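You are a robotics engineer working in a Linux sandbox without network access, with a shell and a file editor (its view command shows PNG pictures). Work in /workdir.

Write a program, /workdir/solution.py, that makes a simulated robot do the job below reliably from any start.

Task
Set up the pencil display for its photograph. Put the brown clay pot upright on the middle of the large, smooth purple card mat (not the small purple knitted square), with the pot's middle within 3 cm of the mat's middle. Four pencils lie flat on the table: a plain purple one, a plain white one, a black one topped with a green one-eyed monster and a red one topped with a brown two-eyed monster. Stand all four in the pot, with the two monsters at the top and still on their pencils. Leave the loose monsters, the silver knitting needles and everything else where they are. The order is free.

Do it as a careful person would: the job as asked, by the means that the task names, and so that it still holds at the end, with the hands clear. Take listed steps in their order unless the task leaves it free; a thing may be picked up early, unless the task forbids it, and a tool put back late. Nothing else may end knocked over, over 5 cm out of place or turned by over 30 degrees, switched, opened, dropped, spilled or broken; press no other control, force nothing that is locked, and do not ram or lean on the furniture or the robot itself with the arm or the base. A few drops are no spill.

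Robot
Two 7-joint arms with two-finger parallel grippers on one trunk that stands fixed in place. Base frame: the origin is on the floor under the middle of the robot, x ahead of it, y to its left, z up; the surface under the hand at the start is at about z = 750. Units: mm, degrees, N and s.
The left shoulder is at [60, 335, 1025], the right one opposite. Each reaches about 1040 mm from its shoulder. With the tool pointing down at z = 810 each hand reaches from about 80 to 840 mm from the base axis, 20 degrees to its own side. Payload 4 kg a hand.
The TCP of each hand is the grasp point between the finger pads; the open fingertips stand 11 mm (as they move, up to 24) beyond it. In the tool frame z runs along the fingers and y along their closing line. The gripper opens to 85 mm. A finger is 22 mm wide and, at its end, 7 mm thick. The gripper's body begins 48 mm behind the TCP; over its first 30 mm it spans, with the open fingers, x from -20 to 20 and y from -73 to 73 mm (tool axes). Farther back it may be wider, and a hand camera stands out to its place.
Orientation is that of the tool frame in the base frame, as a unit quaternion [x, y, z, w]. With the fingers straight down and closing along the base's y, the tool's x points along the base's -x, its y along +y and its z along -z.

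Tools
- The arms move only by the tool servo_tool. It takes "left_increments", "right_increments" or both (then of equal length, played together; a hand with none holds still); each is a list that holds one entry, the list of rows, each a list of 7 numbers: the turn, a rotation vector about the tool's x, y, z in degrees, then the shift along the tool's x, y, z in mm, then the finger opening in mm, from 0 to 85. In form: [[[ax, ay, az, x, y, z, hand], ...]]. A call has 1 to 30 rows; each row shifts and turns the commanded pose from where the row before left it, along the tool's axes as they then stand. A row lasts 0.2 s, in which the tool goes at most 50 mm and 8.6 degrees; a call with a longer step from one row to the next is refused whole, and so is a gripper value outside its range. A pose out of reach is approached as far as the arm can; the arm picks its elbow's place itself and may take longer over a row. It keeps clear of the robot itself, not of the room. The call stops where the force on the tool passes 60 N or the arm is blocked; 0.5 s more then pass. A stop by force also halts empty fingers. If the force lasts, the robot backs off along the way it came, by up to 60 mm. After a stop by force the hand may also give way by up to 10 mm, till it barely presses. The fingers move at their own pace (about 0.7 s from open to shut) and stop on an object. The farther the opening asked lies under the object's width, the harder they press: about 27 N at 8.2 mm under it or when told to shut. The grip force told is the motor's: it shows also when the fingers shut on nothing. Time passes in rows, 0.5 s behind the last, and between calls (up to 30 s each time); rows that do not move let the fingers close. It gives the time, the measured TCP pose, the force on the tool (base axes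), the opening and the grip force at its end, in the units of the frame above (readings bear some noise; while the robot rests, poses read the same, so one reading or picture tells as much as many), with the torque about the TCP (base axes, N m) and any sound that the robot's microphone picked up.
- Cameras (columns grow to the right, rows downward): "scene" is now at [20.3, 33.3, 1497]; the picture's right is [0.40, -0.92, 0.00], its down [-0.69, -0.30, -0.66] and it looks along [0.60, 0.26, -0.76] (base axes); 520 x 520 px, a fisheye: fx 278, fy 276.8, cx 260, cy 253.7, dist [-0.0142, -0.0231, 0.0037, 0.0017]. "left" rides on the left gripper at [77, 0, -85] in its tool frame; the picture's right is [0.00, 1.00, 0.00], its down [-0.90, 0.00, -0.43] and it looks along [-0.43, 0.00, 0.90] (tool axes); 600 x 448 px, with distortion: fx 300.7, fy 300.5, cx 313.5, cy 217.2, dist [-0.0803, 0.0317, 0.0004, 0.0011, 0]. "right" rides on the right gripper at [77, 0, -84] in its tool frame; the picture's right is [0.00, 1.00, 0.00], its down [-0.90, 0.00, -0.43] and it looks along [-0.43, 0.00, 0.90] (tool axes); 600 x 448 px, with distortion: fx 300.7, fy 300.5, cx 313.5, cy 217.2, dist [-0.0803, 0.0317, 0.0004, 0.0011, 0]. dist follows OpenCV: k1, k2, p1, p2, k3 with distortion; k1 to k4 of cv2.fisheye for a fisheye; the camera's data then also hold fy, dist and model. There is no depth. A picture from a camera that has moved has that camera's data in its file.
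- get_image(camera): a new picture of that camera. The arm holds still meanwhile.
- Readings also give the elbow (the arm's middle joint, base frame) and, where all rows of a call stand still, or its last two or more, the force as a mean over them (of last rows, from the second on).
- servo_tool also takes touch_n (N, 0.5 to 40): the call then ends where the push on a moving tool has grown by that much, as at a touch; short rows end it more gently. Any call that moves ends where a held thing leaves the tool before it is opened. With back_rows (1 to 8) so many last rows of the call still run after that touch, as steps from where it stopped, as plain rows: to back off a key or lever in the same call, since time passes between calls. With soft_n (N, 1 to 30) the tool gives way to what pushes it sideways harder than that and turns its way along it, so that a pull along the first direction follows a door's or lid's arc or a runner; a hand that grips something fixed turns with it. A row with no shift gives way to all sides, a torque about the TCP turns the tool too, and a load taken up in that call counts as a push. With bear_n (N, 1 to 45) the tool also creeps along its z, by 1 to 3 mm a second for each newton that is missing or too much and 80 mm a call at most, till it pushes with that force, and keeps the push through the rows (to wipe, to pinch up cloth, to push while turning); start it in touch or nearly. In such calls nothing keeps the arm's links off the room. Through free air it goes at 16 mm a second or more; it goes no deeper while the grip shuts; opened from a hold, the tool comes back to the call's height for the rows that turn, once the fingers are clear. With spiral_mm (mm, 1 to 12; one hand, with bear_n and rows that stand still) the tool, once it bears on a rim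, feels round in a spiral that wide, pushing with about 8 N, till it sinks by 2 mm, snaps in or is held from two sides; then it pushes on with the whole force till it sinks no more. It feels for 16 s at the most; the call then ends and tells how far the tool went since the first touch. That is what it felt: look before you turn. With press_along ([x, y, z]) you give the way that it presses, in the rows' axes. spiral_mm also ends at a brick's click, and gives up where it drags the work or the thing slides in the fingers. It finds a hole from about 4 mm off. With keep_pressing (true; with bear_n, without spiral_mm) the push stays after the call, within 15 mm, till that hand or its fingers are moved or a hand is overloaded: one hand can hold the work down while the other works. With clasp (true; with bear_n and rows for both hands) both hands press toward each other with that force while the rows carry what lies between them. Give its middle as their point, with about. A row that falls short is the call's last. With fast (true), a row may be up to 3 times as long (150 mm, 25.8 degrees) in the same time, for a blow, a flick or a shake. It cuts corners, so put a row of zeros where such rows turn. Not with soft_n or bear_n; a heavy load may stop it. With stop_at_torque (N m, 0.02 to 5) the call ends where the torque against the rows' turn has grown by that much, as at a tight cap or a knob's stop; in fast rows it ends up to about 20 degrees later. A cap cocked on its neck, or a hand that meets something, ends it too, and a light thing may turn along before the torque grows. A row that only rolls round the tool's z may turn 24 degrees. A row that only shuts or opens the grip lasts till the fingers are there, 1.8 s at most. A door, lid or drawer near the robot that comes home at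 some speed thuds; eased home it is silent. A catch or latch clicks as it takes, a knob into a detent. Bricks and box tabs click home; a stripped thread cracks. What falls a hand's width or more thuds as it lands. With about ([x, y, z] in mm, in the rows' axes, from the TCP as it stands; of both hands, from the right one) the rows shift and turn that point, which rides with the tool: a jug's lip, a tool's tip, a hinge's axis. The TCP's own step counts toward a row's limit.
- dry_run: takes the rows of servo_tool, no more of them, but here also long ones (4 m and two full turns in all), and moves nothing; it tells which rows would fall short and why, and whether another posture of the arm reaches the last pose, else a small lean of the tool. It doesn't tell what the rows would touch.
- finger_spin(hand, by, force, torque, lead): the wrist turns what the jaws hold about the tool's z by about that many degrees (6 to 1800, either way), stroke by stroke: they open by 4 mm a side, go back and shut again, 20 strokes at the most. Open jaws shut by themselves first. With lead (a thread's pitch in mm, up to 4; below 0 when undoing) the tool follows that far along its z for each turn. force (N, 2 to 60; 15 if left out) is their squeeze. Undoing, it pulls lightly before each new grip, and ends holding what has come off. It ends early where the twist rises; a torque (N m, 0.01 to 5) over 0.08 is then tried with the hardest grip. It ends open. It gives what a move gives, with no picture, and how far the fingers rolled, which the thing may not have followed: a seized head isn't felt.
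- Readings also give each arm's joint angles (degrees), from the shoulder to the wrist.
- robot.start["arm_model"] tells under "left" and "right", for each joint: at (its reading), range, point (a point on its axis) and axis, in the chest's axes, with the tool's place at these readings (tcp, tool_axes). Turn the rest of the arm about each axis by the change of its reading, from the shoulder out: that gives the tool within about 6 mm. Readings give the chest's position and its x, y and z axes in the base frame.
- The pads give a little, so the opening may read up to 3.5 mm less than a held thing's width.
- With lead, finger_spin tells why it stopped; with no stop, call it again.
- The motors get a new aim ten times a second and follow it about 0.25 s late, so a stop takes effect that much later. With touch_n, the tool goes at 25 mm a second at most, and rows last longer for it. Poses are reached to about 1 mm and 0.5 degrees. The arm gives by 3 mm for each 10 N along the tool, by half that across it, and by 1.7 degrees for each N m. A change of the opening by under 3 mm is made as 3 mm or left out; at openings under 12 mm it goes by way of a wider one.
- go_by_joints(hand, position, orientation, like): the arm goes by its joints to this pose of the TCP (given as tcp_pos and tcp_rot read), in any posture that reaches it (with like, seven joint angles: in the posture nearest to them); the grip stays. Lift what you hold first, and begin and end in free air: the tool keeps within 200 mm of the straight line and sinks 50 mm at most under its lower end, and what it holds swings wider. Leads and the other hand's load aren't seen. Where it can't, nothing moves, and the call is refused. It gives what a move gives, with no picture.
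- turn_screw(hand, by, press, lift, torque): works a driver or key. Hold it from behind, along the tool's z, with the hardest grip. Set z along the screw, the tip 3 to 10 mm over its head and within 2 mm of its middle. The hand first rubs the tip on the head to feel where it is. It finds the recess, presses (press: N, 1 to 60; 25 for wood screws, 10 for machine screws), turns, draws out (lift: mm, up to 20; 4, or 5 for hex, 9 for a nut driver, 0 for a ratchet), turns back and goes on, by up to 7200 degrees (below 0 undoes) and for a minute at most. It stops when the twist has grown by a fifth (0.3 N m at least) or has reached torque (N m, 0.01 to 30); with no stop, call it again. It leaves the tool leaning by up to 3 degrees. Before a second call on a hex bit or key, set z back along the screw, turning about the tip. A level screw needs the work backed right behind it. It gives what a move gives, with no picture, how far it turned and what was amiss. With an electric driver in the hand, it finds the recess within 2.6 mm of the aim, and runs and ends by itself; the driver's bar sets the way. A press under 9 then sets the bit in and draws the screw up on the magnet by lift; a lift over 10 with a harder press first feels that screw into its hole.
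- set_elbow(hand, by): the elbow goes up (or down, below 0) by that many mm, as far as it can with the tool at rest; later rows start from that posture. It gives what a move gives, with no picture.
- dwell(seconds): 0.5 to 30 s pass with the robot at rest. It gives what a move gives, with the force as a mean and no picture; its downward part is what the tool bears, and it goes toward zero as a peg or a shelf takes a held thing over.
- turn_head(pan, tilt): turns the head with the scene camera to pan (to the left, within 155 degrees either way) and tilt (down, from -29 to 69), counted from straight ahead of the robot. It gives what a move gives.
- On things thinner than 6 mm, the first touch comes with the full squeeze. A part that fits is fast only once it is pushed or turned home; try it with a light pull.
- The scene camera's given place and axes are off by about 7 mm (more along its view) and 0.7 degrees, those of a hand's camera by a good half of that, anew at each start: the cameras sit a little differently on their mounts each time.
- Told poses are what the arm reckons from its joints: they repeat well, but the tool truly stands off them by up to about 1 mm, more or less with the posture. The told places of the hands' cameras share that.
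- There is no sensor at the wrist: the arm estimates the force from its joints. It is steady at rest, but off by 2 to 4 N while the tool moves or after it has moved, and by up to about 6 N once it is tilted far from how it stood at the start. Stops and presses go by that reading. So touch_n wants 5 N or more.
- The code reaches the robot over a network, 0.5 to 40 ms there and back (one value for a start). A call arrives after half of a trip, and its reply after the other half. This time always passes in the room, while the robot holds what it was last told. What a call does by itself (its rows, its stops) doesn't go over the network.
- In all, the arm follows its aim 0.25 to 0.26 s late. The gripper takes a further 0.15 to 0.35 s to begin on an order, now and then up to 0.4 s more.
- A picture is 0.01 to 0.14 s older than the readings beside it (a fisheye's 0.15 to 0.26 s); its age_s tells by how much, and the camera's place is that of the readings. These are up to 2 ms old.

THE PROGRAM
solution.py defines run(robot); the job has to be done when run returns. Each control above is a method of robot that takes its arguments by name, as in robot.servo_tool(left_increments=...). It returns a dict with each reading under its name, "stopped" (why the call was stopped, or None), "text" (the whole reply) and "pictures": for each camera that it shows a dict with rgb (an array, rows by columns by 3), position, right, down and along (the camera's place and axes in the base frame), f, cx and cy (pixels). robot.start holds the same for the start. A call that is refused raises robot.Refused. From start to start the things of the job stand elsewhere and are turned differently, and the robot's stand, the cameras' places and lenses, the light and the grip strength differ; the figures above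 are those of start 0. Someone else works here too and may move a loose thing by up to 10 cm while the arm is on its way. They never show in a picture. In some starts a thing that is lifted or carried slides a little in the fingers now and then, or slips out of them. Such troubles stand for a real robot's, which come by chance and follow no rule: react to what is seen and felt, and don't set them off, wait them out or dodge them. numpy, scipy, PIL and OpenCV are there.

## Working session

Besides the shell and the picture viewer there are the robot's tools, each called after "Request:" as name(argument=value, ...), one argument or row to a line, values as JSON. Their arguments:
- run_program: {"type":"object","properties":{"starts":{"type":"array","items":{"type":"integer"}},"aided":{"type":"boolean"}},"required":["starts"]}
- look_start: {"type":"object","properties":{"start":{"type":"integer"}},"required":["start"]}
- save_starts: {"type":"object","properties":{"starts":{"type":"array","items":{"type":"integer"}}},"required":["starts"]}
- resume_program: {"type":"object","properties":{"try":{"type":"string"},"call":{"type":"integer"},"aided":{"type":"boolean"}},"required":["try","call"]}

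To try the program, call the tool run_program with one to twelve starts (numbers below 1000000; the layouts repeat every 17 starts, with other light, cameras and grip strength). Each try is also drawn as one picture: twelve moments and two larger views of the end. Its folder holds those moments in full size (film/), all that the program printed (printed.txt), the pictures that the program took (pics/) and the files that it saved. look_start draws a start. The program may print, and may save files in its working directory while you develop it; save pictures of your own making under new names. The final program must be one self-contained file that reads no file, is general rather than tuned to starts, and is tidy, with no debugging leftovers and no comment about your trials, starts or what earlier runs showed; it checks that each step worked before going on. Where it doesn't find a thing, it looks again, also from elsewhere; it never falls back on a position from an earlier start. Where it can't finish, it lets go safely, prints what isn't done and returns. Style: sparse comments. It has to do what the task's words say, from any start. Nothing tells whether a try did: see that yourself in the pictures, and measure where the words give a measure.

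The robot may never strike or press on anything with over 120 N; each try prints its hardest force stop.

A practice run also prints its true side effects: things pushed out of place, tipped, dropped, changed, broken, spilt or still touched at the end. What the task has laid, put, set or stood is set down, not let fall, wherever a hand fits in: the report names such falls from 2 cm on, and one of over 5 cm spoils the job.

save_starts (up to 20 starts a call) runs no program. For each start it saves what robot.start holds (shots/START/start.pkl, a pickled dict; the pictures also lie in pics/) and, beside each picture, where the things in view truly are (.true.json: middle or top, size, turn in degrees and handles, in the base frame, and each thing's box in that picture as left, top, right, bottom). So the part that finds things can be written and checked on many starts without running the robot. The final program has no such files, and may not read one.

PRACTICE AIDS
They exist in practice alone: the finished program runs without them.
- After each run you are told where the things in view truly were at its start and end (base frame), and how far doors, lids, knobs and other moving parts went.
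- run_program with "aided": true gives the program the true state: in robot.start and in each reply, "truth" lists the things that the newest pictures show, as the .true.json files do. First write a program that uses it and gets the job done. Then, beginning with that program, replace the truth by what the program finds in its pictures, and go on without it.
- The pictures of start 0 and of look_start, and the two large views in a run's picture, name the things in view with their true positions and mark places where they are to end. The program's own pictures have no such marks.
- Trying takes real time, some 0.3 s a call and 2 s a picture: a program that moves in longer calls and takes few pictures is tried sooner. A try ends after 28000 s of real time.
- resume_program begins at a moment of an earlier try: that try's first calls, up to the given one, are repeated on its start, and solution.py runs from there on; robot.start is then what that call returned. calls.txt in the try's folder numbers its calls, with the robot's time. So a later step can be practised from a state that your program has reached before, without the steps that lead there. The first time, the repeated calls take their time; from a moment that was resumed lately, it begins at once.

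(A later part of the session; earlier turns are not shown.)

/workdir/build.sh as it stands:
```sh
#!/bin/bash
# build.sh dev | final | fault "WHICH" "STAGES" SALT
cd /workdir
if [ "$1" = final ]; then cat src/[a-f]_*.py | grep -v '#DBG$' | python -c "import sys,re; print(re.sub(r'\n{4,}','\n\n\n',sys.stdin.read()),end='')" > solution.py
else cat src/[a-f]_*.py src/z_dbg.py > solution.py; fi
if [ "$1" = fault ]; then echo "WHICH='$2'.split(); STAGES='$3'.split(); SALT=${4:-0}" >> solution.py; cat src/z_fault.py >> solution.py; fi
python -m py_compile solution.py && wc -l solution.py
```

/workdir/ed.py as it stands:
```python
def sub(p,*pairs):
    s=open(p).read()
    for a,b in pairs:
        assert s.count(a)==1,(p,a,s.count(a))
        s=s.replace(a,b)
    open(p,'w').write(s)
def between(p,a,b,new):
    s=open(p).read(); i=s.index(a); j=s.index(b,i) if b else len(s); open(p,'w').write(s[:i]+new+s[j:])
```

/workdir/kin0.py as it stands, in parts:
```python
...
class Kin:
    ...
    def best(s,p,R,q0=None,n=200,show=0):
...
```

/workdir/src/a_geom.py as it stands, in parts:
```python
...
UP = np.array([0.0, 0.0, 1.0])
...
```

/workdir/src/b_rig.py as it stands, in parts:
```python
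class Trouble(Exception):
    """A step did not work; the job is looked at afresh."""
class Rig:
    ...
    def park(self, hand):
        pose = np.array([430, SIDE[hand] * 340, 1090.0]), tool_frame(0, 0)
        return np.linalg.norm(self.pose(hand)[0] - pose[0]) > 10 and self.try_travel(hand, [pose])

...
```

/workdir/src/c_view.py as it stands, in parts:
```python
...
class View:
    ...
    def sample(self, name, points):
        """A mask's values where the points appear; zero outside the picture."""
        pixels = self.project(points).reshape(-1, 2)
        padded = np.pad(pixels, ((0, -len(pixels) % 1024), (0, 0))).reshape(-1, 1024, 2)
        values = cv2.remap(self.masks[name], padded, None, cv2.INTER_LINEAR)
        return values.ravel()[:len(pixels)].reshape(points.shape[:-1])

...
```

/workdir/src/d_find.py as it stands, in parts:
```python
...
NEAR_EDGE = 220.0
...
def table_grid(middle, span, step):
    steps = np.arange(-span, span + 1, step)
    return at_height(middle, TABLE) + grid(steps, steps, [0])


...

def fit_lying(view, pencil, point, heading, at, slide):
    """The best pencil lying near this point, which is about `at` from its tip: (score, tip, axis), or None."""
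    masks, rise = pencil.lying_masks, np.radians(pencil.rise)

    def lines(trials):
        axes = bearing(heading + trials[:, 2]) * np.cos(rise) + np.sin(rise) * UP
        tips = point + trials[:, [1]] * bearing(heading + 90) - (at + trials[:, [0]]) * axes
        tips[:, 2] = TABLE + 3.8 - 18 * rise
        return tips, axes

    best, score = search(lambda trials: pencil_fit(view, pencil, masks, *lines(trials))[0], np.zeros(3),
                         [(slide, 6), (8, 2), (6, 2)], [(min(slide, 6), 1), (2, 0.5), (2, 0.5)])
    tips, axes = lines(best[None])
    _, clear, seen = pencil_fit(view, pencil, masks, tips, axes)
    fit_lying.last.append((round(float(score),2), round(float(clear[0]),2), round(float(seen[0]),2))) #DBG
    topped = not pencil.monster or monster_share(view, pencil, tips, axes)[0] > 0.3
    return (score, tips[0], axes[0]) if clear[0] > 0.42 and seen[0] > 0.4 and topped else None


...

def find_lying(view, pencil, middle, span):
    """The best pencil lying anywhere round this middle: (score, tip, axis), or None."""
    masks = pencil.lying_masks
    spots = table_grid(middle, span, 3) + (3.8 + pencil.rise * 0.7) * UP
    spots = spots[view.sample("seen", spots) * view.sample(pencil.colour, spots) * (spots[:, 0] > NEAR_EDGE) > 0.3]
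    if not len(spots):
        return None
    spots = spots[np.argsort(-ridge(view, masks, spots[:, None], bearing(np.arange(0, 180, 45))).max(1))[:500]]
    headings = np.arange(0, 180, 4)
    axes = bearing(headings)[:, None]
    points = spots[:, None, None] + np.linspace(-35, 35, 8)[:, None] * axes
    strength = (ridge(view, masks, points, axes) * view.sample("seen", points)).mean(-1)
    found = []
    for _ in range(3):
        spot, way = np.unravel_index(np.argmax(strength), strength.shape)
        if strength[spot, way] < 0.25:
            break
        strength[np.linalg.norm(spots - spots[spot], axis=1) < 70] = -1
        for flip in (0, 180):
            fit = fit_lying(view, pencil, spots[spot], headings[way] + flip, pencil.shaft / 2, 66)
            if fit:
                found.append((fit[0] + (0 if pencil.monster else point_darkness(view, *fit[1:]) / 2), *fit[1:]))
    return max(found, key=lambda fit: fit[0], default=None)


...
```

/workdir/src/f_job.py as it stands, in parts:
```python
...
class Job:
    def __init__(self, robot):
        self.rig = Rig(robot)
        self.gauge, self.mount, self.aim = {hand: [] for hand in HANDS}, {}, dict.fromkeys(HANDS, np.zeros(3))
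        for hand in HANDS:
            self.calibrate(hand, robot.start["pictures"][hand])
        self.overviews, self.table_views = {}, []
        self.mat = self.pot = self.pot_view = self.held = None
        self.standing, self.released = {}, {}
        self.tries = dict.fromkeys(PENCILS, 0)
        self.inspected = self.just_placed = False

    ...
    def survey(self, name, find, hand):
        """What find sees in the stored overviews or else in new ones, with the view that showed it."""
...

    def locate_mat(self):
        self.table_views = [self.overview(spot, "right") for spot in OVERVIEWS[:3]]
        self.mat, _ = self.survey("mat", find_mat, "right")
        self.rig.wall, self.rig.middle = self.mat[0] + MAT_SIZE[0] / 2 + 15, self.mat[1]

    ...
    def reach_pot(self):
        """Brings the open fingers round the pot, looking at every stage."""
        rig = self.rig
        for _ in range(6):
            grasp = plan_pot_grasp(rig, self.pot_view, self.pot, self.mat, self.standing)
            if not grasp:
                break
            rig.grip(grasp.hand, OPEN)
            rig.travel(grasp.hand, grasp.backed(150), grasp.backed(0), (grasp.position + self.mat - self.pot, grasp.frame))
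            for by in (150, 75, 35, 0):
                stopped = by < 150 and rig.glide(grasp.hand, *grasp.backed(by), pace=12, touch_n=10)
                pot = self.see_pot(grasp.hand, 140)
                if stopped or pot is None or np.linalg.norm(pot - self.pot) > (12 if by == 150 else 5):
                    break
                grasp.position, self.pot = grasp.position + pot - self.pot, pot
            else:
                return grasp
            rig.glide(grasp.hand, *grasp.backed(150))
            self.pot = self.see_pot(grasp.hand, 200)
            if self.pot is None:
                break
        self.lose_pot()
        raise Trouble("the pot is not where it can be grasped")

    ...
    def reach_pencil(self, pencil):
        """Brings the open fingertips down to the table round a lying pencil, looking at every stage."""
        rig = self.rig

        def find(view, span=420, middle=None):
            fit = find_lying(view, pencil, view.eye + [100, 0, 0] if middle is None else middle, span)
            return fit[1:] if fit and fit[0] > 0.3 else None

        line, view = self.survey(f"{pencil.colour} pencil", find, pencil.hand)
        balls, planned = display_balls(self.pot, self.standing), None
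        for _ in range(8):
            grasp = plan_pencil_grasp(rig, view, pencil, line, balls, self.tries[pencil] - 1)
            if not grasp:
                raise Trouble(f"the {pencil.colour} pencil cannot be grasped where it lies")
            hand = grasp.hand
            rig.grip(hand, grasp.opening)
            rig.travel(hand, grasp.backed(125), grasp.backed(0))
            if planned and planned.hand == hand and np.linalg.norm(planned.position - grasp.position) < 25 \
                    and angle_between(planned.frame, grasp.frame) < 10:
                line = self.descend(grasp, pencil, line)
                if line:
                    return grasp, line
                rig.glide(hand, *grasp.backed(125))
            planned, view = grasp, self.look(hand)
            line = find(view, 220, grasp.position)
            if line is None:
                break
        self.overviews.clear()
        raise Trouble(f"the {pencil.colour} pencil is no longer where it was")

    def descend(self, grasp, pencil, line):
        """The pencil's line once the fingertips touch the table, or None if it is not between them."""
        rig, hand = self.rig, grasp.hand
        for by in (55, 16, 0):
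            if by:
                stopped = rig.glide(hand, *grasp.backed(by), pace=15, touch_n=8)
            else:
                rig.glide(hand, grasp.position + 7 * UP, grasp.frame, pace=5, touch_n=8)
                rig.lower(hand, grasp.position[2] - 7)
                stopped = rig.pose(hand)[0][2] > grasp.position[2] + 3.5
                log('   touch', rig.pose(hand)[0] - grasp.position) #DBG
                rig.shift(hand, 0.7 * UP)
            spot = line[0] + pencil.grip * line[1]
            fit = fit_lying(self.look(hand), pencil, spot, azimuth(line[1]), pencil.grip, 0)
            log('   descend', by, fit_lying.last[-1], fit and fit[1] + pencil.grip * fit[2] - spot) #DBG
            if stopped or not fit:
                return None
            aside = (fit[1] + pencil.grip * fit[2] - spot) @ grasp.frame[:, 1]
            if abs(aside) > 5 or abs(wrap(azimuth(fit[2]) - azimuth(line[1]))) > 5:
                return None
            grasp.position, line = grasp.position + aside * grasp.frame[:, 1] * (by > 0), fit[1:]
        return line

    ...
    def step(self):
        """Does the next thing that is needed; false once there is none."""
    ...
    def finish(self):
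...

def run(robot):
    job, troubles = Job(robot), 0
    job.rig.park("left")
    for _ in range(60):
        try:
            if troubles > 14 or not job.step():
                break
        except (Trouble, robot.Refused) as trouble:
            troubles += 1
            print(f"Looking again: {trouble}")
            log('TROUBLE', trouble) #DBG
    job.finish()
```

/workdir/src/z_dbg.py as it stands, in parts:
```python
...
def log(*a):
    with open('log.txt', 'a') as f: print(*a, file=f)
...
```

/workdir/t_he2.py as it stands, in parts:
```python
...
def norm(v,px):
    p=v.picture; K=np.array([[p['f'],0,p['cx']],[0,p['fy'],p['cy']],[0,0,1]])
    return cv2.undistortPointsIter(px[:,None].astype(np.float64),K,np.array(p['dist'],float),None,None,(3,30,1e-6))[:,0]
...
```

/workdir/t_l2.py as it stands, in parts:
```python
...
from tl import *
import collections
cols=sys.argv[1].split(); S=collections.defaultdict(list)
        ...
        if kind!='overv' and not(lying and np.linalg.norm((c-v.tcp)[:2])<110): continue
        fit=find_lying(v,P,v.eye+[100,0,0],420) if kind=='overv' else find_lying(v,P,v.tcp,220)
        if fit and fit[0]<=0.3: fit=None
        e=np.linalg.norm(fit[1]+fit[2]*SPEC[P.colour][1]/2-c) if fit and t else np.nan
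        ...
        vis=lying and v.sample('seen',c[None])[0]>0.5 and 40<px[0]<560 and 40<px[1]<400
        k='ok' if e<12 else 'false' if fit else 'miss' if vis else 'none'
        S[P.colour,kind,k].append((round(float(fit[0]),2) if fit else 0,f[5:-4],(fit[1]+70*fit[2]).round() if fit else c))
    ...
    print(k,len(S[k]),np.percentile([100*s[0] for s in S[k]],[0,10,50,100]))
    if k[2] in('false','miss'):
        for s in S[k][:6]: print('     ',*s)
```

```bash
cd /workdir && python - <<'E'
from ed import *
sub('t_l2.py',("k='ok' if e<12 else","k='ok' if e<12 else 'along' if e<30 else"))
sub('src/d_find.py',("def fit_lying(view, pencil, point, heading, at, slide):","def fit_lying(view, pencil, point, heading, at, slide, least=0.42):"),("clear[0] > 0.42 and seen","clear[0] > least and seen"))
sub('src/f_job.py',("pencil.grip, 0)\n","pencil.grip, 0, least=0.28)\n"))
E
(python t_l2.py "purple black" 011 012 013 015 016 > /tmp/o1.txt &  python t_l2.py "white red" 011 012 013 015 016 > /tmp/o2.txt; wait); cat /tmp/o1.txt /tmp/o2.txt
```

```text
('black', 'desce', 'along') 11 [48. 49. 59. 73.]
('black', 'desce', 'miss') 7 [0. 0. 0. 0.]
      0 015_start1/044_descend_left [413.  86. 761.]
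      0 016_start1/132_descend_left [413.  86. 761.]
      0 016_start1/140_descend_left [413.  86. 761.]
      0 016_start1/152_descend_left [413.  86. 761.]
      0 016_start3/052_descend_left [463. -14. 761.]
      0 016_start3/053_descend_left [463. -14. 761.]
('black', 'desce', 'none') 1 [0. 0. 0. 0.]
('black', 'desce', 'ok') 119 [ 47.  59.  81. 102.]
('black', 'overv', 'false') 8 [34.  43.1 66.  94. ]
      0.94 011_start7/059_overview_left [827. -89. 761.]
      0.47 011_start7/090_overview_left [857. -48. 761.]
      0.84 011_start7/095_overview_left [856. -92. 761.]
      0.5 011_start7/099_overview_left [857. -49. 761.]
      0.87 011_start7/104_overview_left [856. -94. 761.]
      0.5 011_start7/108_overview_left [856. -64. 761.]
('black', 'overv', 'miss') 9 [0. 0. 0. 0.]
      0 015_start3/002_overview_right [463. -14. 761.]
      0 016_start0/074_overview_left [413.  36. 761.]
      0 016_start0/101_overview_left [413.  36. 761.]
      0 016_start0/127_overview_left [413.  36. 761.]
      0 016_start0/153_overview_left [413.  36. 761.]
      0 016_start1/051_overview_left [413.  86. 761.]
('black', 'overv', 'none') 78 [0. 0. 0. 0.]
('black', 'overv', 'ok') 115 [ 54.   91.8 102.  105. ]
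('black', 'reach', 'miss') 1 [0. 0. 0. 0.]
      0 016_start3/051_reach_pencil_left [463. -14. 761.]
('black', 'reach', 'ok') 47 [ 70.  88. 102. 105.]
('purple', 'desce', 'along') 63 [30.  37.4 54.  79. ]
('purple', 'desce', 'miss') 10 [0. 0. 0. 0.]
      0 016_start0/050_descend_left [799.  56. 756.]
      0 016_start0/078_descend_left [800.  56. 756.]
      0 016_start0/081_descend_left [800.  56. 756.]
      0 016_start0/114_descend_left [800.  56. 756.]
      0 016_start0/121_descend_left [800.  56. 756.]
      0 016_start0/146_descend_left [800.  56. 756.]
('purple', 'desce', 'ok') 132 [32.  45.1 84.  89. ]
('purple', 'overv', 'along') 18 [31.  37.  46.5 74. ]
('purple', 'overv', 'false') 18 [31. 32. 43. 72.]
      0.32 011_start10/003_overview_right [ 580. -389.  754.]
      0.33 011_start12/003_overview_right [ 579. -387.  754.]
      0.47 011_start7/059_overview_left [892.   6. 754.]
      0.68 011_start7/090_overview_left [903.  29. 754.]
      0.51 011_start7/095_overview_left [918.   2. 754.]
      0.72 011_start7/099_overview_left [900.  25. 754.]
('purple', 'overv', 'none') 88 [0. 0. 0. 0.]
('purple', 'overv', 'ok') 86 [41. 76. 79. 84.]
('purple', 'reach', 'along') 40 [51.  52.  55.5 60. ]
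('purple', 'reach', 'ok') 54 [41. 54. 82. 87.]
('red', 'desce', 'along') 1 [75. 75. 75. 75.]
('red', 'desce', 'miss') 22 [0. 0. 0. 0.]
      0 011_start13/036_descend_left [309. -25. 759.]
      0 015_start0/036_descend_left [309. -25. 759.]
      0 015_start0/037_descend_left [309. -25. 759.]
      0 015_start0/042_descend_left [309. -24. 759.]
      0 015_start0/043_descend_left [309. -24. 759.]
      0 015_start1/039_descend_left [309.  25. 759.]
('red', 'desce', 'none') 12 [0. 0. 0. 0.]
('red', 'desce', 'ok') 93 [ 82.  89. 100. 105.]
('red', 'overv', 'miss') 5 [0. 0. 0. 0.]
      0 016_start0/073_overview_left [309. -25. 759.]
      0 016_start0/100_overview_left [309. -25. 759.]
      0 016_start0/126_overview_left [309. -25. 759.]
      0 016_start0/152_overview_left [309. -25. 759.]
      0 016_start0/173_overview_left [309. -25. 759.]
('red', 'overv', 'none') 72 [0. 0. 0. 0.]
('red', 'overv', 'ok') 133 [ 48.   85.2 103.  105. ]
('red', 'reach', 'ok') 44 [103. 105. 105. 105.]
('white', 'desce', 'along') 3 [70. 70. 70. 71.]
('white', 'desce', 'false') 1 [35. 35. 35. 35.]
      0.35 012_start23/022_descend_right [ 438. -205.  754.]
('white', 'desce', 'ok') 129 [46. 60. 74. 92.]
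('white', 'overv', 'along') 1 [39. 39. 39. 39.]
('white', 'overv', 'false') 40 [30.  31.9 64.  74. ]
      0.52 011_start5/040_overview_right [ 566. -330.  754.]
      0.44 011_start5/047_overview_right [ 567. -330.  754.]
      0.3 011_start7/024_overview_right [ 565. -256.  754.]
      0.72 011_start7/059_overview_left [1014.  -49.  754.]
      0.68 011_start7/090_overview_left [985. -22. 754.]
      0.38 011_start7/094_overview_right [746.  39. 754.]
('white', 'overv', 'miss') 22 [0. 0. 0. 0.]
      0 011_start10/002_overview_right [ 440. -140.  754.]
      0 011_start11/002_overview_right [440. -90. 754.]
      0 011_start12/002_overview_right [ 440. -140.  754.]
      0 011_start13/002_overview_right [ 440. -140.  754.]
      0 011_start6/002_overview_right [ 440. -140.  754.]
      0 011_start7/002_overview_right [ 440. -140.  754.]
('white', 'overv', 'none') 105 [0. 0. 0. 0.]
('white', 'overv', 'ok') 42 [31.  60.2 73.  81. ]
('white', 'reach', 'along') 1 [75. 75. 75. 75.]
('white', 'reach', 'ok') 49 [42. 65. 77. 88.]
```

```bash
cd /workdir && sed -i 's/for s in S\[k\]\[:6\]/for s in S[k][:int(os.environ.get("N",6))]/; s/^import collections/import collections,os/' t_l2.py && sed -i "s/if k\[2\] in('false','miss')/if k[2] in os.environ.get('K','false miss').split()/" t_l2.py && (N=50 K=false python t_l2.py "purple" 011 012 013 015 016 > /tmp/o1.txt &  N=50 K=false python t_l2.py "white" 011 012 013 015 016 > /tmp/o2.txt; wait); cat /tmp/o1.txt /tmp/o2.txt | grep -v '^(' | awk '{print $1,$2,$3,$4,$5}' | column -c 200
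```

```text
bash: column: command not found
```

View /workdir/start0/pics/000_scene.png

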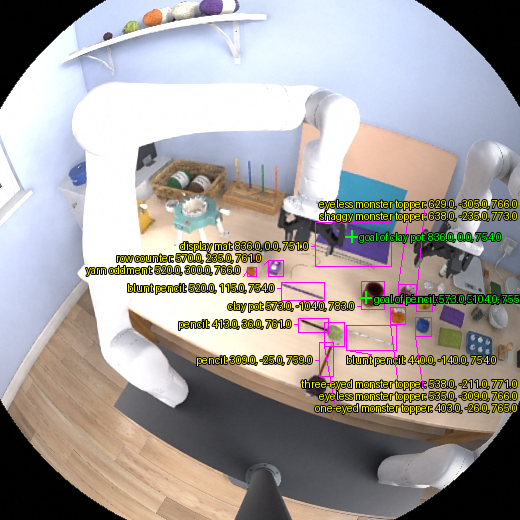

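```bash
cd /workdir && cat /tmp/o1.txt /tmp/o2.txt | grep -v '^(' | grep -v 011_start7 | sed 's/_overview//; s/ \+/ /g; s/754\.//' | paste - - 
```

```text
 0.32 011_start10/003_right [ 580. -389. ]	 0.33 011_start12/003_right [ 579. -387. ]
 0.37 011_start8/003_right [ 601. -387. ]	 0.31 012_start16/003_right [ 595. -386. ]
 0.34 012_start17/003_right [ 576. -391. ]	 0.32 012_start24/003_right [ 578. -384. ]
 0.32 013_start24/003_right [ 579. -384. ]	 0.43 016_start1/085_right [ 590. -360. ]
 0.43 016_start1/091_right [ 590. -373. ]	 0.33 016_start1/097_right [ 587. -359. ]
 0.43 016_start1/126_right [ 589. -353. ]	 0.35 012_start23/022_descend_right [ 438. -205. ]
 0.52 011_start5/040_right [ 566. -330. ]	 0.44 011_start5/047_right [ 567. -330. ]
 0.31 015_start1/069_right [ 566. -329. ]	 0.74 016_start0/047_left [969. 5. ]
 0.72 016_start0/075_left [1008. 7. ]	 0.69 016_start0/102_left [972. 4. ]
 0.71 016_start0/128_left [966. 4. ]	 0.72 016_start0/154_left [1005. 5. ]
 0.68 016_start1/048_left [964. 73. ]	 0.32 016_start1/049_left [568. 615. ]
 0.44 016_start1/050_right [ 583. -540. ]	 0.67 016_start1/053_left [961. 36. ]
 0.72 016_start1/054_right [1007. 164. ]	 0.67 016_start1/083_left [964. 72. ]
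 0.65 016_start1/089_left [965. 72. ]	 0.31 016_start1/090_left [570. 619. ]
 0.68 016_start1/095_left [1001. 78. ]	 0.39 016_start1/097_right [ 583. -554. ]
 0.7 016_start1/100_left [965. 35. ]	 0.71 016_start1/101_right [1011. 168. ]
 0.67 016_start1/124_left [963. 72. ]	 0.42 016_start3/021_right [ 843. -124. ]
 0.7 016_start3/044_left [1017. -71. ]	 0.68 016_start5/030_left [965. -73. ]
```

```bash
cd /workdir && python - <<'E'
from ed import *
sub('src/d_find.py',('''def find_lying(view, pencil, middle, span):
    """The best pencil lying anywhere round this middle: (score, tip, axis), or None."""
    masks = pencil.lying_masks
    spots = table_grid(middle, span, 3) + (3.8 + pencil.rise * 0.7) * UP
    spots = spots[view.sample("seen", spots) * view.sample(pencil.colour, spots) * (spots[:, 0] > NEAR_EDGE) > 0.3]
''','''def find_lying(view, pencil, spots):
    """Tip and axis of the pencil if it lies across any of these spots of the table, or None."""
    masks = pencil.lying_masks
    spots = spots + (3.8 + pencil.rise * 0.7) * UP
    spots = spots[view.sample("seen", spots) * view.sample(pencil.colour, spots) > 0.3]
'''),('''    return max(found, key=lambda fit: fit[0], default=None)
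''','''    best = max(found, key=lambda fit: fit[0], default=[0])
    find_lying.last = best[0] #DBG
    return best[1:] if best[0] > 0.3 else None
'''))
sub('src/f_job.py',('''        def find(view, span=420, middle=None):
            fit = find_lying(view, pencil, view.eye + [100, 0, 0] if middle is None else middle, span)
            return fit[1:] if fit and fit[0] > 0.3 else None

        line, view = self.survey(f"{pencil.colour} pencil", find, pencil.hand)
''','''        def find(view, middle=None, span=420):
            spots = table_grid(view.eye + [100, 0, 0] if middle is None else middle, span, 3)
            spots = spots[(spots[:, 0] > NEAR_EDGE) & (spots[:, 0] < rig.wall)]
            for decoy in self.decoys if middle is None else ():
                spots = spots[np.linalg.norm((spots - decoy)[:, :2], axis=1) > 80]
            return find_lying(view, pencil, spots)

        line, view = self.survey(f"{pencil.colour} pencil", find, pencil.hand)
'''),('''            if not grasp:
                raise Trouble(f"the {pencil.colour} pencil cannot be grasped where it lies")
''','''            self.decoys.append(line[0] + pencil.shaft / 2 * line[1])
            if not grasp:
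                raise Trouble(f"the {pencil.colour} pencil cannot be grasped where it lies")
'''),("line = find(view, 220, grasp.position)","line = find(view, grasp.position, 220)"))
E
sed -n '/def reach_pencil/,/def descend/p' src/f_job.py
```

```text
    def reach_pencil(self, pencil):
        """Brings the open fingertips down to the table round a lying pencil, looking at every stage."""
        rig = self.rig

        def find(view, middle=None, span=420):
            spots = table_grid(view.eye + [100, 0, 0] if middle is None else middle, span, 3)
            spots = spots[(spots[:, 0] > NEAR_EDGE) & (spots[:, 0] < rig.wall)]
            for decoy in self.decoys if middle is None else ():
                spots = spots[np.linalg.norm((spots - decoy)[:, :2], axis=1) > 80]
            return find_lying(view, pencil, spots)

        line, view = self.survey(f"{pencil.colour} pencil", find, pencil.hand)
        balls, planned = display_balls(self.pot, self.standing), None
        for _ in range(8):
            grasp = plan_pencil_grasp(rig, view, pencil, line, balls, self.tries[pencil] - 1)
            self.decoys.append(line[0] + pencil.shaft / 2 * line[1])
            if not grasp:
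                raise Trouble(f"the {pencil.colour} pencil cannot be grasped where it lies")
            hand = grasp.hand
            rig.grip(hand, grasp.opening)
            rig.travel(hand, grasp.backed(125), grasp.backed(0))
            if planned and planned.hand == hand and np.linalg.norm(planned.position - grasp.position) < 25 \
                    and angle_between(planned.frame, grasp.frame) < 10:
                line = self.descend(grasp, pencil, line)
                if line:
                    return grasp, line
                rig.glide(hand, *grasp.backed(125))
            planned, view = grasp, self.look(hand)
            line = find(view, grasp.position, 220)
            if line is None:
                break
        self.overviews.clear()
        raise Trouble(f"the {pencil.colour} pencil is no longer where it was")

    def descend(self, grasp, pencil, line):
```

```bash
cd /workdir && python - <<'E'
from ed import *
sub('src/f_job.py',('''            self.decoys.append(line[0] + pencil.shaft / 2 * line[1])
''',''),('''                if line:
                    return grasp, line
''','''                if line:
                    self.decoys.clear()
                    return grasp, line
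'''),('''            if line is None:
                break
        self.overviews.clear()
''','''            if line is None:
                self.decoys.append(grasp.position)
                break
        self.overviews.clear()
'''),('''        self.overviews.clear()
        raise Trouble(f"the {name} is nowhere''','''        self.overviews.clear()
        self.decoys.clear()
        raise Trouble(f"the {name} is nowhere'''),('''        self.overviews, self.table_views = {}, []
''','''        self.overviews, self.table_views, self.decoys = {}, [], []
'''),('''def run(robot):
    job, troubles = Job(robot), 0
    job.rig.park("left")
    for _ in range(60):
        try:
            if troubles > 14 or not job.step():
                break
        except (Trouble, robot.Refused) as trouble:
            troubles += 1
            print(f"Looking again: {trouble}")
            log('TROUBLE', trouble) #DBG
    job.finish()
''','''def run(robot):
    job, troubles = Job(robot), 0
    try:
        for _ in range(60):
            try:
                if troubles > 14 or not job.step():
                    break
            except (Trouble, robot.Refused) as trouble:
                troubles += 1
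                print(f"Looking again: {trouble}")
                log('TROUBLE', trouble) #DBG
    finally:
        job.finish()
'''),('''    def locate_mat(self):
''','''    def locate_mat(self):
        self.rig.park("left")
'''))
sub('t_l2.py',("""fit=find_lying(v,P,v.eye+[100,0,0],420) if kind=='overv' else find_lying(v,P,v.tcp,220)
        if fit and fit[0]<=0.3: fit=None""","""sp=table_grid(v.eye+[100,0,0],420,3) if kind=='overv' else table_grid(v.tcp,220,3)
        fit=find_lying(v,P,sp[(sp[:,0]>220)&(sp[:,0]<940)])
        if fit: fit=(find_lying.last,*fit)"""))
E
./build.sh fault "white purple" "mid before before over" 1
```

```text
1351 solution.py
```

Request:
run_program(
  starts=[0,1,2,4],
  aided=true,
)

```text
start 0: the program ran to its end; ended at 466 s after 262 calls; force stops 0; side effects: none; picture: runs/017_start0/film.png
truly, at the start (base frame, mm): clay pot middle [573.0, -104.0, 783.0], turned -60.0 degrees; display mat middle [836.0, 0.0, 751.0], turned -90.0 degrees; blunt pencil middle [520.0, 115.0, 754.0], turned -90.0 degrees; clay pot top [573.0, -104.0, 755.0], turned -60.0 degrees; blunt pencil middle [440.0, -140.0, 754.0], turned -90.0 degrees; pencil middle [413.0, 36.0, 761.0], turned -14.0 degrees; pencil middle [309.0, -25.0, 759.0], turned -92.0 degrees; three-eyed monster topper middle [538.0, -211.0, 771.0], turned -76.0 degrees; eyeless monster topper middle [535.0, -309.0, 766.0], turned -98.0 degrees; shaggy monster topper middle [638.0, -235.0, 773.0], turned -110.0 degrees; one-eyed monster topper middle [403.0, -26.0, 765.0], turned -14.0 degrees; row counter button middle [560.0, 235.0, 774.0], slid to -0.0 (shut 0.0, open 4.0); eyeless monster topper middle [629.0, -305.0, 766.0], turned -80.0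 degrees; row counter middle [570.0, 235.0, 761.0], turned -90.0 degrees; yarn oddment middle [520.0, 300.0, 766.0], turned -90.0 degrees; yarn strand middle [634.0, 145.0, 751.0]
truly, at the end (base frame, mm): clay pot middle [837.0, 1.0, 784.0], turned -56.0 degrees; display mat middle [836.0, 0.0, 751.0], turned -90.0 degrees; blunt pencil middle [848.0, 23.0, 826.0], turned 162.0 degrees; clay pot top [837.0, 1.0, 756.0], turned -56.0 degrees; blunt pencil middle [857.0, 17.0, 823.0], turned 140.0 degrees; pencil middle [847.0, -14.0, 812.0], turned -19.0 degrees; pencil middle [837.0, 19.0, 825.0], turned 144.0 degrees; knitting mill crank middle [590.0, 431.0, 918.0], turned to 0.0 degrees (shut 0.0, open 360.0); needle ring middle [590.0, 545.0, 901.0], turned to 0.0 degrees (shut 0.0, open 360.0); yarn oddment middle [520.0, 300.0, 766.0], turned -90.0 degrees; eyeless monster topper middle [535.0, -309.0, 766.0], turned -98.0 degrees; yarn oddment middle [580.0, 312.0, 766.0], turned -40.0 degrees; knitted square middle [526.0, -434.0, 753.0], its own corners [[487.0, -381.0, 754.0], [494.0, -481.0, 753.0], [563.0, -487.0, 753.0], [556.0, -387.0, 753.0]], 100% lying open; three-eyed monster topper middle [538.0, -211.0, 771.0], turned -76.0 degrees; row counter middle [570.0, 235.0, 761.0], turned -90.0 degrees; eyeless monster topper middle [629.0, -305.0, 766.0], turned -80.0 degrees
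truly, parts that move: row counter button slides from 0 (shut) to 4 (open) mm: -0 at the start, -0 to -0 on the way, -0 at the end; knitting mill crank turns from 0 (shut) to 360 (open) degrees: 0 at the start, 0 to 0 on the way, 0 at the end; needle ring turns from 0 (shut) to 360 (open) degrees: 0 at the start, 0 to 0 on the way, 0 at the end; counter reset button slides from 0 (shut) to 4 (open) mm: -0 at the start, -0 to -0 on the way, -0 at the end
Looking again: the white pencil left the fingers
Looking again: the white pencil sits badly in the fingers
Looking again: injected drop
The display is set up.

start 1: the program ran to its end; ended at 466 s after 265 calls; force stops 0; side effects: none; picture: runs/017_start1/film.png
truly, at the start (base frame, mm): clay pot middle [627.0, 57.0, 783.0], turned -46.0 degrees; display mat middle [836.0, 50.0, 751.0], turned -90.0 degrees; blunt pencil middle [520.0, 165.0, 754.0], turned -90.0 degrees; clay pot top [627.0, 57.0, 755.0], turned -46.0 degrees; blunt pencil middle [440.0, -90.0, 754.0], turned -90.0 degrees; pencil middle [413.0, 86.0, 761.0], turned -14.0 degrees; pencil middle [309.0, 25.0, 759.0], turned -92.0 degrees; three-eyed monster topper middle [538.0, -161.0, 771.0], turned -76.0 degrees; one-eyed monster topper middle [403.0, 24.0, 765.0], turned -14.0 degrees; row counter button middle [560.0, 285.0, 774.0], slid to -0.0 (shut 0.0, open 4.0); knitting mill crank middle [590.0, 481.0, 918.0], turned to 0.0 degrees (shut 0.0, open 360.0); row counter middle [570.0, 285.0, 761.0], turned -90.0 degrees; yarn oddment middle [520.0, 350.0, 766.0], turned -90.0 degrees; eyeless monster topper middle [535.0, -259.0, 766.0], turned -98.0 degrees; shaggy monster topper middle [638.0, -185.0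, 773.0], turned -110.0 degrees; yarn oddment middle [580.0, 362.0, 766.0], turned -40.0 degrees
truly, at the end (base frame, mm): clay pot middle [839.0, 52.0, 784.0], turned -44.0 degrees; display mat middle [836.0, 50.0, 751.0], turned -90.0 degrees; blunt pencil middle [859.0, 64.0, 821.0], turned 67.0 degrees; clay pot top [839.0, 52.0, 756.0], turned -44.0 degrees; blunt pencil middle [864.0, 48.0, 825.0], turned -48.0 degrees; pencil middle [853.0, 36.0, 818.0], turned 123.0 degrees; pencil middle [835.0, 77.0, 825.0], turned 105.0 degrees; knitting mill crank middle [590.0, 481.0, 918.0], turned to 0.0 degrees (shut 0.0, open 360.0); yarn oddment middle [520.0, 350.0, 766.0], turned -90.0 degrees; eyeless monster topper middle [535.0, -259.0, 766.0], turned -98.0 degrees; knitted square middle [526.0, -384.0, 753.0], its own corners [[487.0, -331.0, 754.0], [494.0, -432.0, 753.0], [563.0, -437.0, 753.0], [556.0, -337.0, 753.0]], 100% lying open; needle ring middle [590.0, 595.0, 901.0], turned to 0.0 degrees (shut 0.0, open 360.0); yarn oddment middle [580.0, 362.0, 766.0], turned -40.0 degrees; row counter middle [570.0, 285.0, 761.0], turned -90.0 degrees; knitted eye middle [510.0, -485.0, 764.0], turned -90.0 degrees; knitted eye middle [550.0, -485.0, 764.0], turned 60.0 degrees
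truly, parts that move: row counter button slides from 0 (shut) to 4 (open) mm: -0 at the start, -0 to -0 on the way, -0 at the end; knitting mill crank turns from 0 (shut) to 360 (open) degrees: 0 at the start, 0 to 0 on the way, 0 at the end; needle ring turns from 0 (shut) to 360 (open) degrees: 0 at the start, 0 to 0 on the way, 0 at the end
Looking again: the white pencil left the fingers
Looking again: the white pencil sits badly in the fingers
Looking again: injected drop
The display is set up.

start 2: the program ran to its end; ended at 317 s after 180 calls; force stops 0; side effects: none; picture: runs/017_start2/film.png
truly, at the start (base frame, mm): clay pot middle [543.0, -56.0, 783.0], turned 98.0 degrees; display mat middle [836.0, 50.0, 751.0], turned -90.0 degrees; blunt pencil middle [520.0, 165.0, 754.0], turned -90.0 degrees; clay pot top [543.0, -56.0, 755.0], turned 98.0 degrees; blunt pencil middle [440.0, -90.0, 754.0], turned -90.0 degrees; pencil middle [413.0, 86.0, 761.0], turned -14.0 degrees; pencil middle [309.0, 25.0, 759.0], turned -92.0 degrees; three-eyed monster topper middle [538.0, -161.0, 771.0], turned -76.0 degrees; row counter button middle [560.0, 285.0, 774.0], slid to -0.0 (shut 0.0, open 4.0); eyeless monster topper middle [535.0, -259.0, 766.0], turned -98.0 degrees; shaggy monster topper middle [638.0, -185.0, 773.0], turned -110.0 degrees; yarn oddment middle [520.0, 350.0, 766.0], turned -90.0 degrees; knitting mill crank middle [590.0, 481.0, 918.0], turned to 0.0 degrees (shut 0.0, open 360.0); row counter middle [570.0, 285.0, 761.0], turned -90.0 degrees; eyeless monster topper middle [629.0, -256.0, 766.0], turned -80.0 degrees; yarn oddment middle [580.0, 362.0, 766.0], turned -40.0 degrees
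truly, at the end (base frame, mm): clay pot middle [834.0, 52.0, 784.0], turned 98.0 degrees; display mat middle [836.0, 50.0, 751.0], turned -90.0 degrees; blunt pencil middle [849.0, 71.0, 823.0], turned 179.0 degrees; clay pot top [834.0, 52.0, 756.0], turned 98.0 degrees; blunt pencil middle [856.0, 65.0, 824.0], turned -132.0 degrees; pencil middle [843.0, 35.0, 813.0], turned -27.0 degrees; pencil middle [830.0, 76.0, 822.0], turned 111.0 degrees; knitting mill crank middle [590.0, 481.0, 918.0], turned to 0.0 degrees (shut 0.0, open 360.0); yarn oddment middle [520.0, 350.0, 766.0], turned -90.0 degrees; eyeless monster topper middle [535.0, -259.0, 766.0], turned -98.0 degrees; knitted square middle [526.0, -384.0, 753.0], its own corners [[487.0, -331.0, 754.0], [494.0, -432.0, 753.0], [563.0, -437.0, 753.0], [556.0, -337.0, 753.0]], 100% lying open; needle ring middle [590.0, 595.0, 901.0], turned to 0.0 degrees (shut 0.0, open 360.0); yarn oddment middle [580.0, 362.0, 766.0], turned -40.0 degrees; row counter middle [570.0, 285.0, 761.0], turned -90.0 degrees; knitted eye middle [510.0, -485.0, 764.0], turned -90.0 degrees; knitted eye middle [550.0, -485.0, 764.0], turned 60.0 degrees
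truly, parts that move: row counter button slides from 0 (shut) to 4 (open) mm: -0 at the start, -0 to -0 on the way, -0 at the end; knitting mill crank turns from 0 (shut) to 360 (open) degrees: 0 at the start, 0 to 0 on the way, 0 at the end; needle ring turns from 0 (shut) to 360 (open) degrees: 0 at the start, 0 to 0 on the way, 0 at the end
Looking again: the white pencil left the fingers
Looking again: the purple pencil left the fingers
The display is set up.

start 4: the program ran to its end; ended at 581 s after 317 calls; force stops 0; side effects: none; picture: runs/017_start4/film.png
truly, at the start (base frame, mm): clay pot middle [702.0, -98.0, 783.0], turned -158.0 degrees; display mat middle [886.0, 0.0, 751.0], turned -90.0 degrees; blunt pencil middle [570.0, 115.0, 754.0], turned -90.0 degrees; clay pot top [702.0, -98.0, 755.0], turned -158.0 degrees; blunt pencil middle [490.0, -140.0, 754.0], turned -90.0 degrees; pencil middle [463.0, 36.0, 761.0], turned -14.0 degrees; pencil middle [359.0, -25.0, 759.0], turned -92.0 degrees; row counter button middle [610.0, 235.0, 774.0], slid to -0.0 (shut 0.0, open 4.0); yarn oddment middle [570.0, 300.0, 766.0], turned -90.0 degrees; row counter middle [620.0, 235.0, 761.0], turned -90.0 degrees; knitting mill crank middle [640.0, 431.0, 918.0], turned to 0.0 degrees (shut 0.0, open 360.0); yarn oddment middle [630.0, 312.0, 766.0], turned -40.0 degrees; three-eyed monster topper middle [588.0, -211.0, 771.0], turned -76.0 degrees; eyeless monster topper middle [585.0, -309.0, 766.0], turned -98.0 degrees; yarn oddment middle [690.0, 300.0, 766.0], turned 10.0 degrees; yarn strand middle [684.0, 145.0, 751.0]
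truly, at the end (base frame, mm): clay pot middle [888.0, 1.0, 784.0], turned -157.0 degrees; display mat middle [886.0, 0.0, 751.0], turned -90.0 degrees; blunt pencil middle [909.0, 13.0, 825.0], turned -120.0 degrees; clay pot top [888.0, 1.0, 756.0], turned -157.0 degrees; blunt pencil middle [914.0, 1.0, 825.0], turned 67.0 degrees; pencil middle [897.0, -16.0, 813.0], turned 23.0 degrees; pencil middle [888.0, 26.0, 824.0], turned 119.0 degrees; needle ring middle [640.0, 545.0, 901.0], turned to 0.0 degrees (shut 0.0, open 360.0); yarn oddment middle [570.0, 300.0, 766.0], turned -90.0 degrees; eyeless monster topper middle [585.0, -309.0, 766.0], turned -98.0 degrees; knitted square middle [576.0, -434.0, 753.0], its own corners [[537.0, -381.0, 754.0], [544.0, -482.0, 753.0], [613.0, -487.0, 753.0], [606.0, -387.0, 753.0]], 100% lying open; three-eyed monster topper middle [588.0, -211.0, 771.0], turned -76.0 degrees; yarn oddment middle [630.0, 312.0, 766.0], turned -40.0 degrees; row counter middle [620.0, 235.0, 761.0], turned -90.0 degrees; knitted eye middle [560.0, -535.0, 764.0], turned -90.0 degrees; eyeless monster topper middle [679.0, -306.0, 766.0], turned -80.0 degrees
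truly, parts that move: row counter button slides from 0 (shut) to 4 (open) mm: -0 at the start, -0 to -0 on the way, -0 at the end; knitting mill crank turns from 0 (shut) to 360 (open) degrees: 0 at the start, 0 to 0 on the way, 0 at the end; needle ring turns from 0 (shut) to 360 (open) degrees: 0 at the start, 0 to 0 on the way, 0 at the end; counter reset button slides from 0 (shut) to 4 (open) mm: -0 at the start, -0 to -0 on the way, -0 at the end
Looking again: injected drop
Looking again: the white pencil sits badly in the fingers
Looking again: the purple pencil left the fingers
Looking again: the purple pencil is nowhere to be seen
The display is set up.
```

```bash
cd /workdir; ./build.sh dev; df -h /workdir | tail -1; du -sh runs
```

```text
1327 solution.py
/dev/vda        252G  6.0G   76G   8% /
4.6G	runs
```

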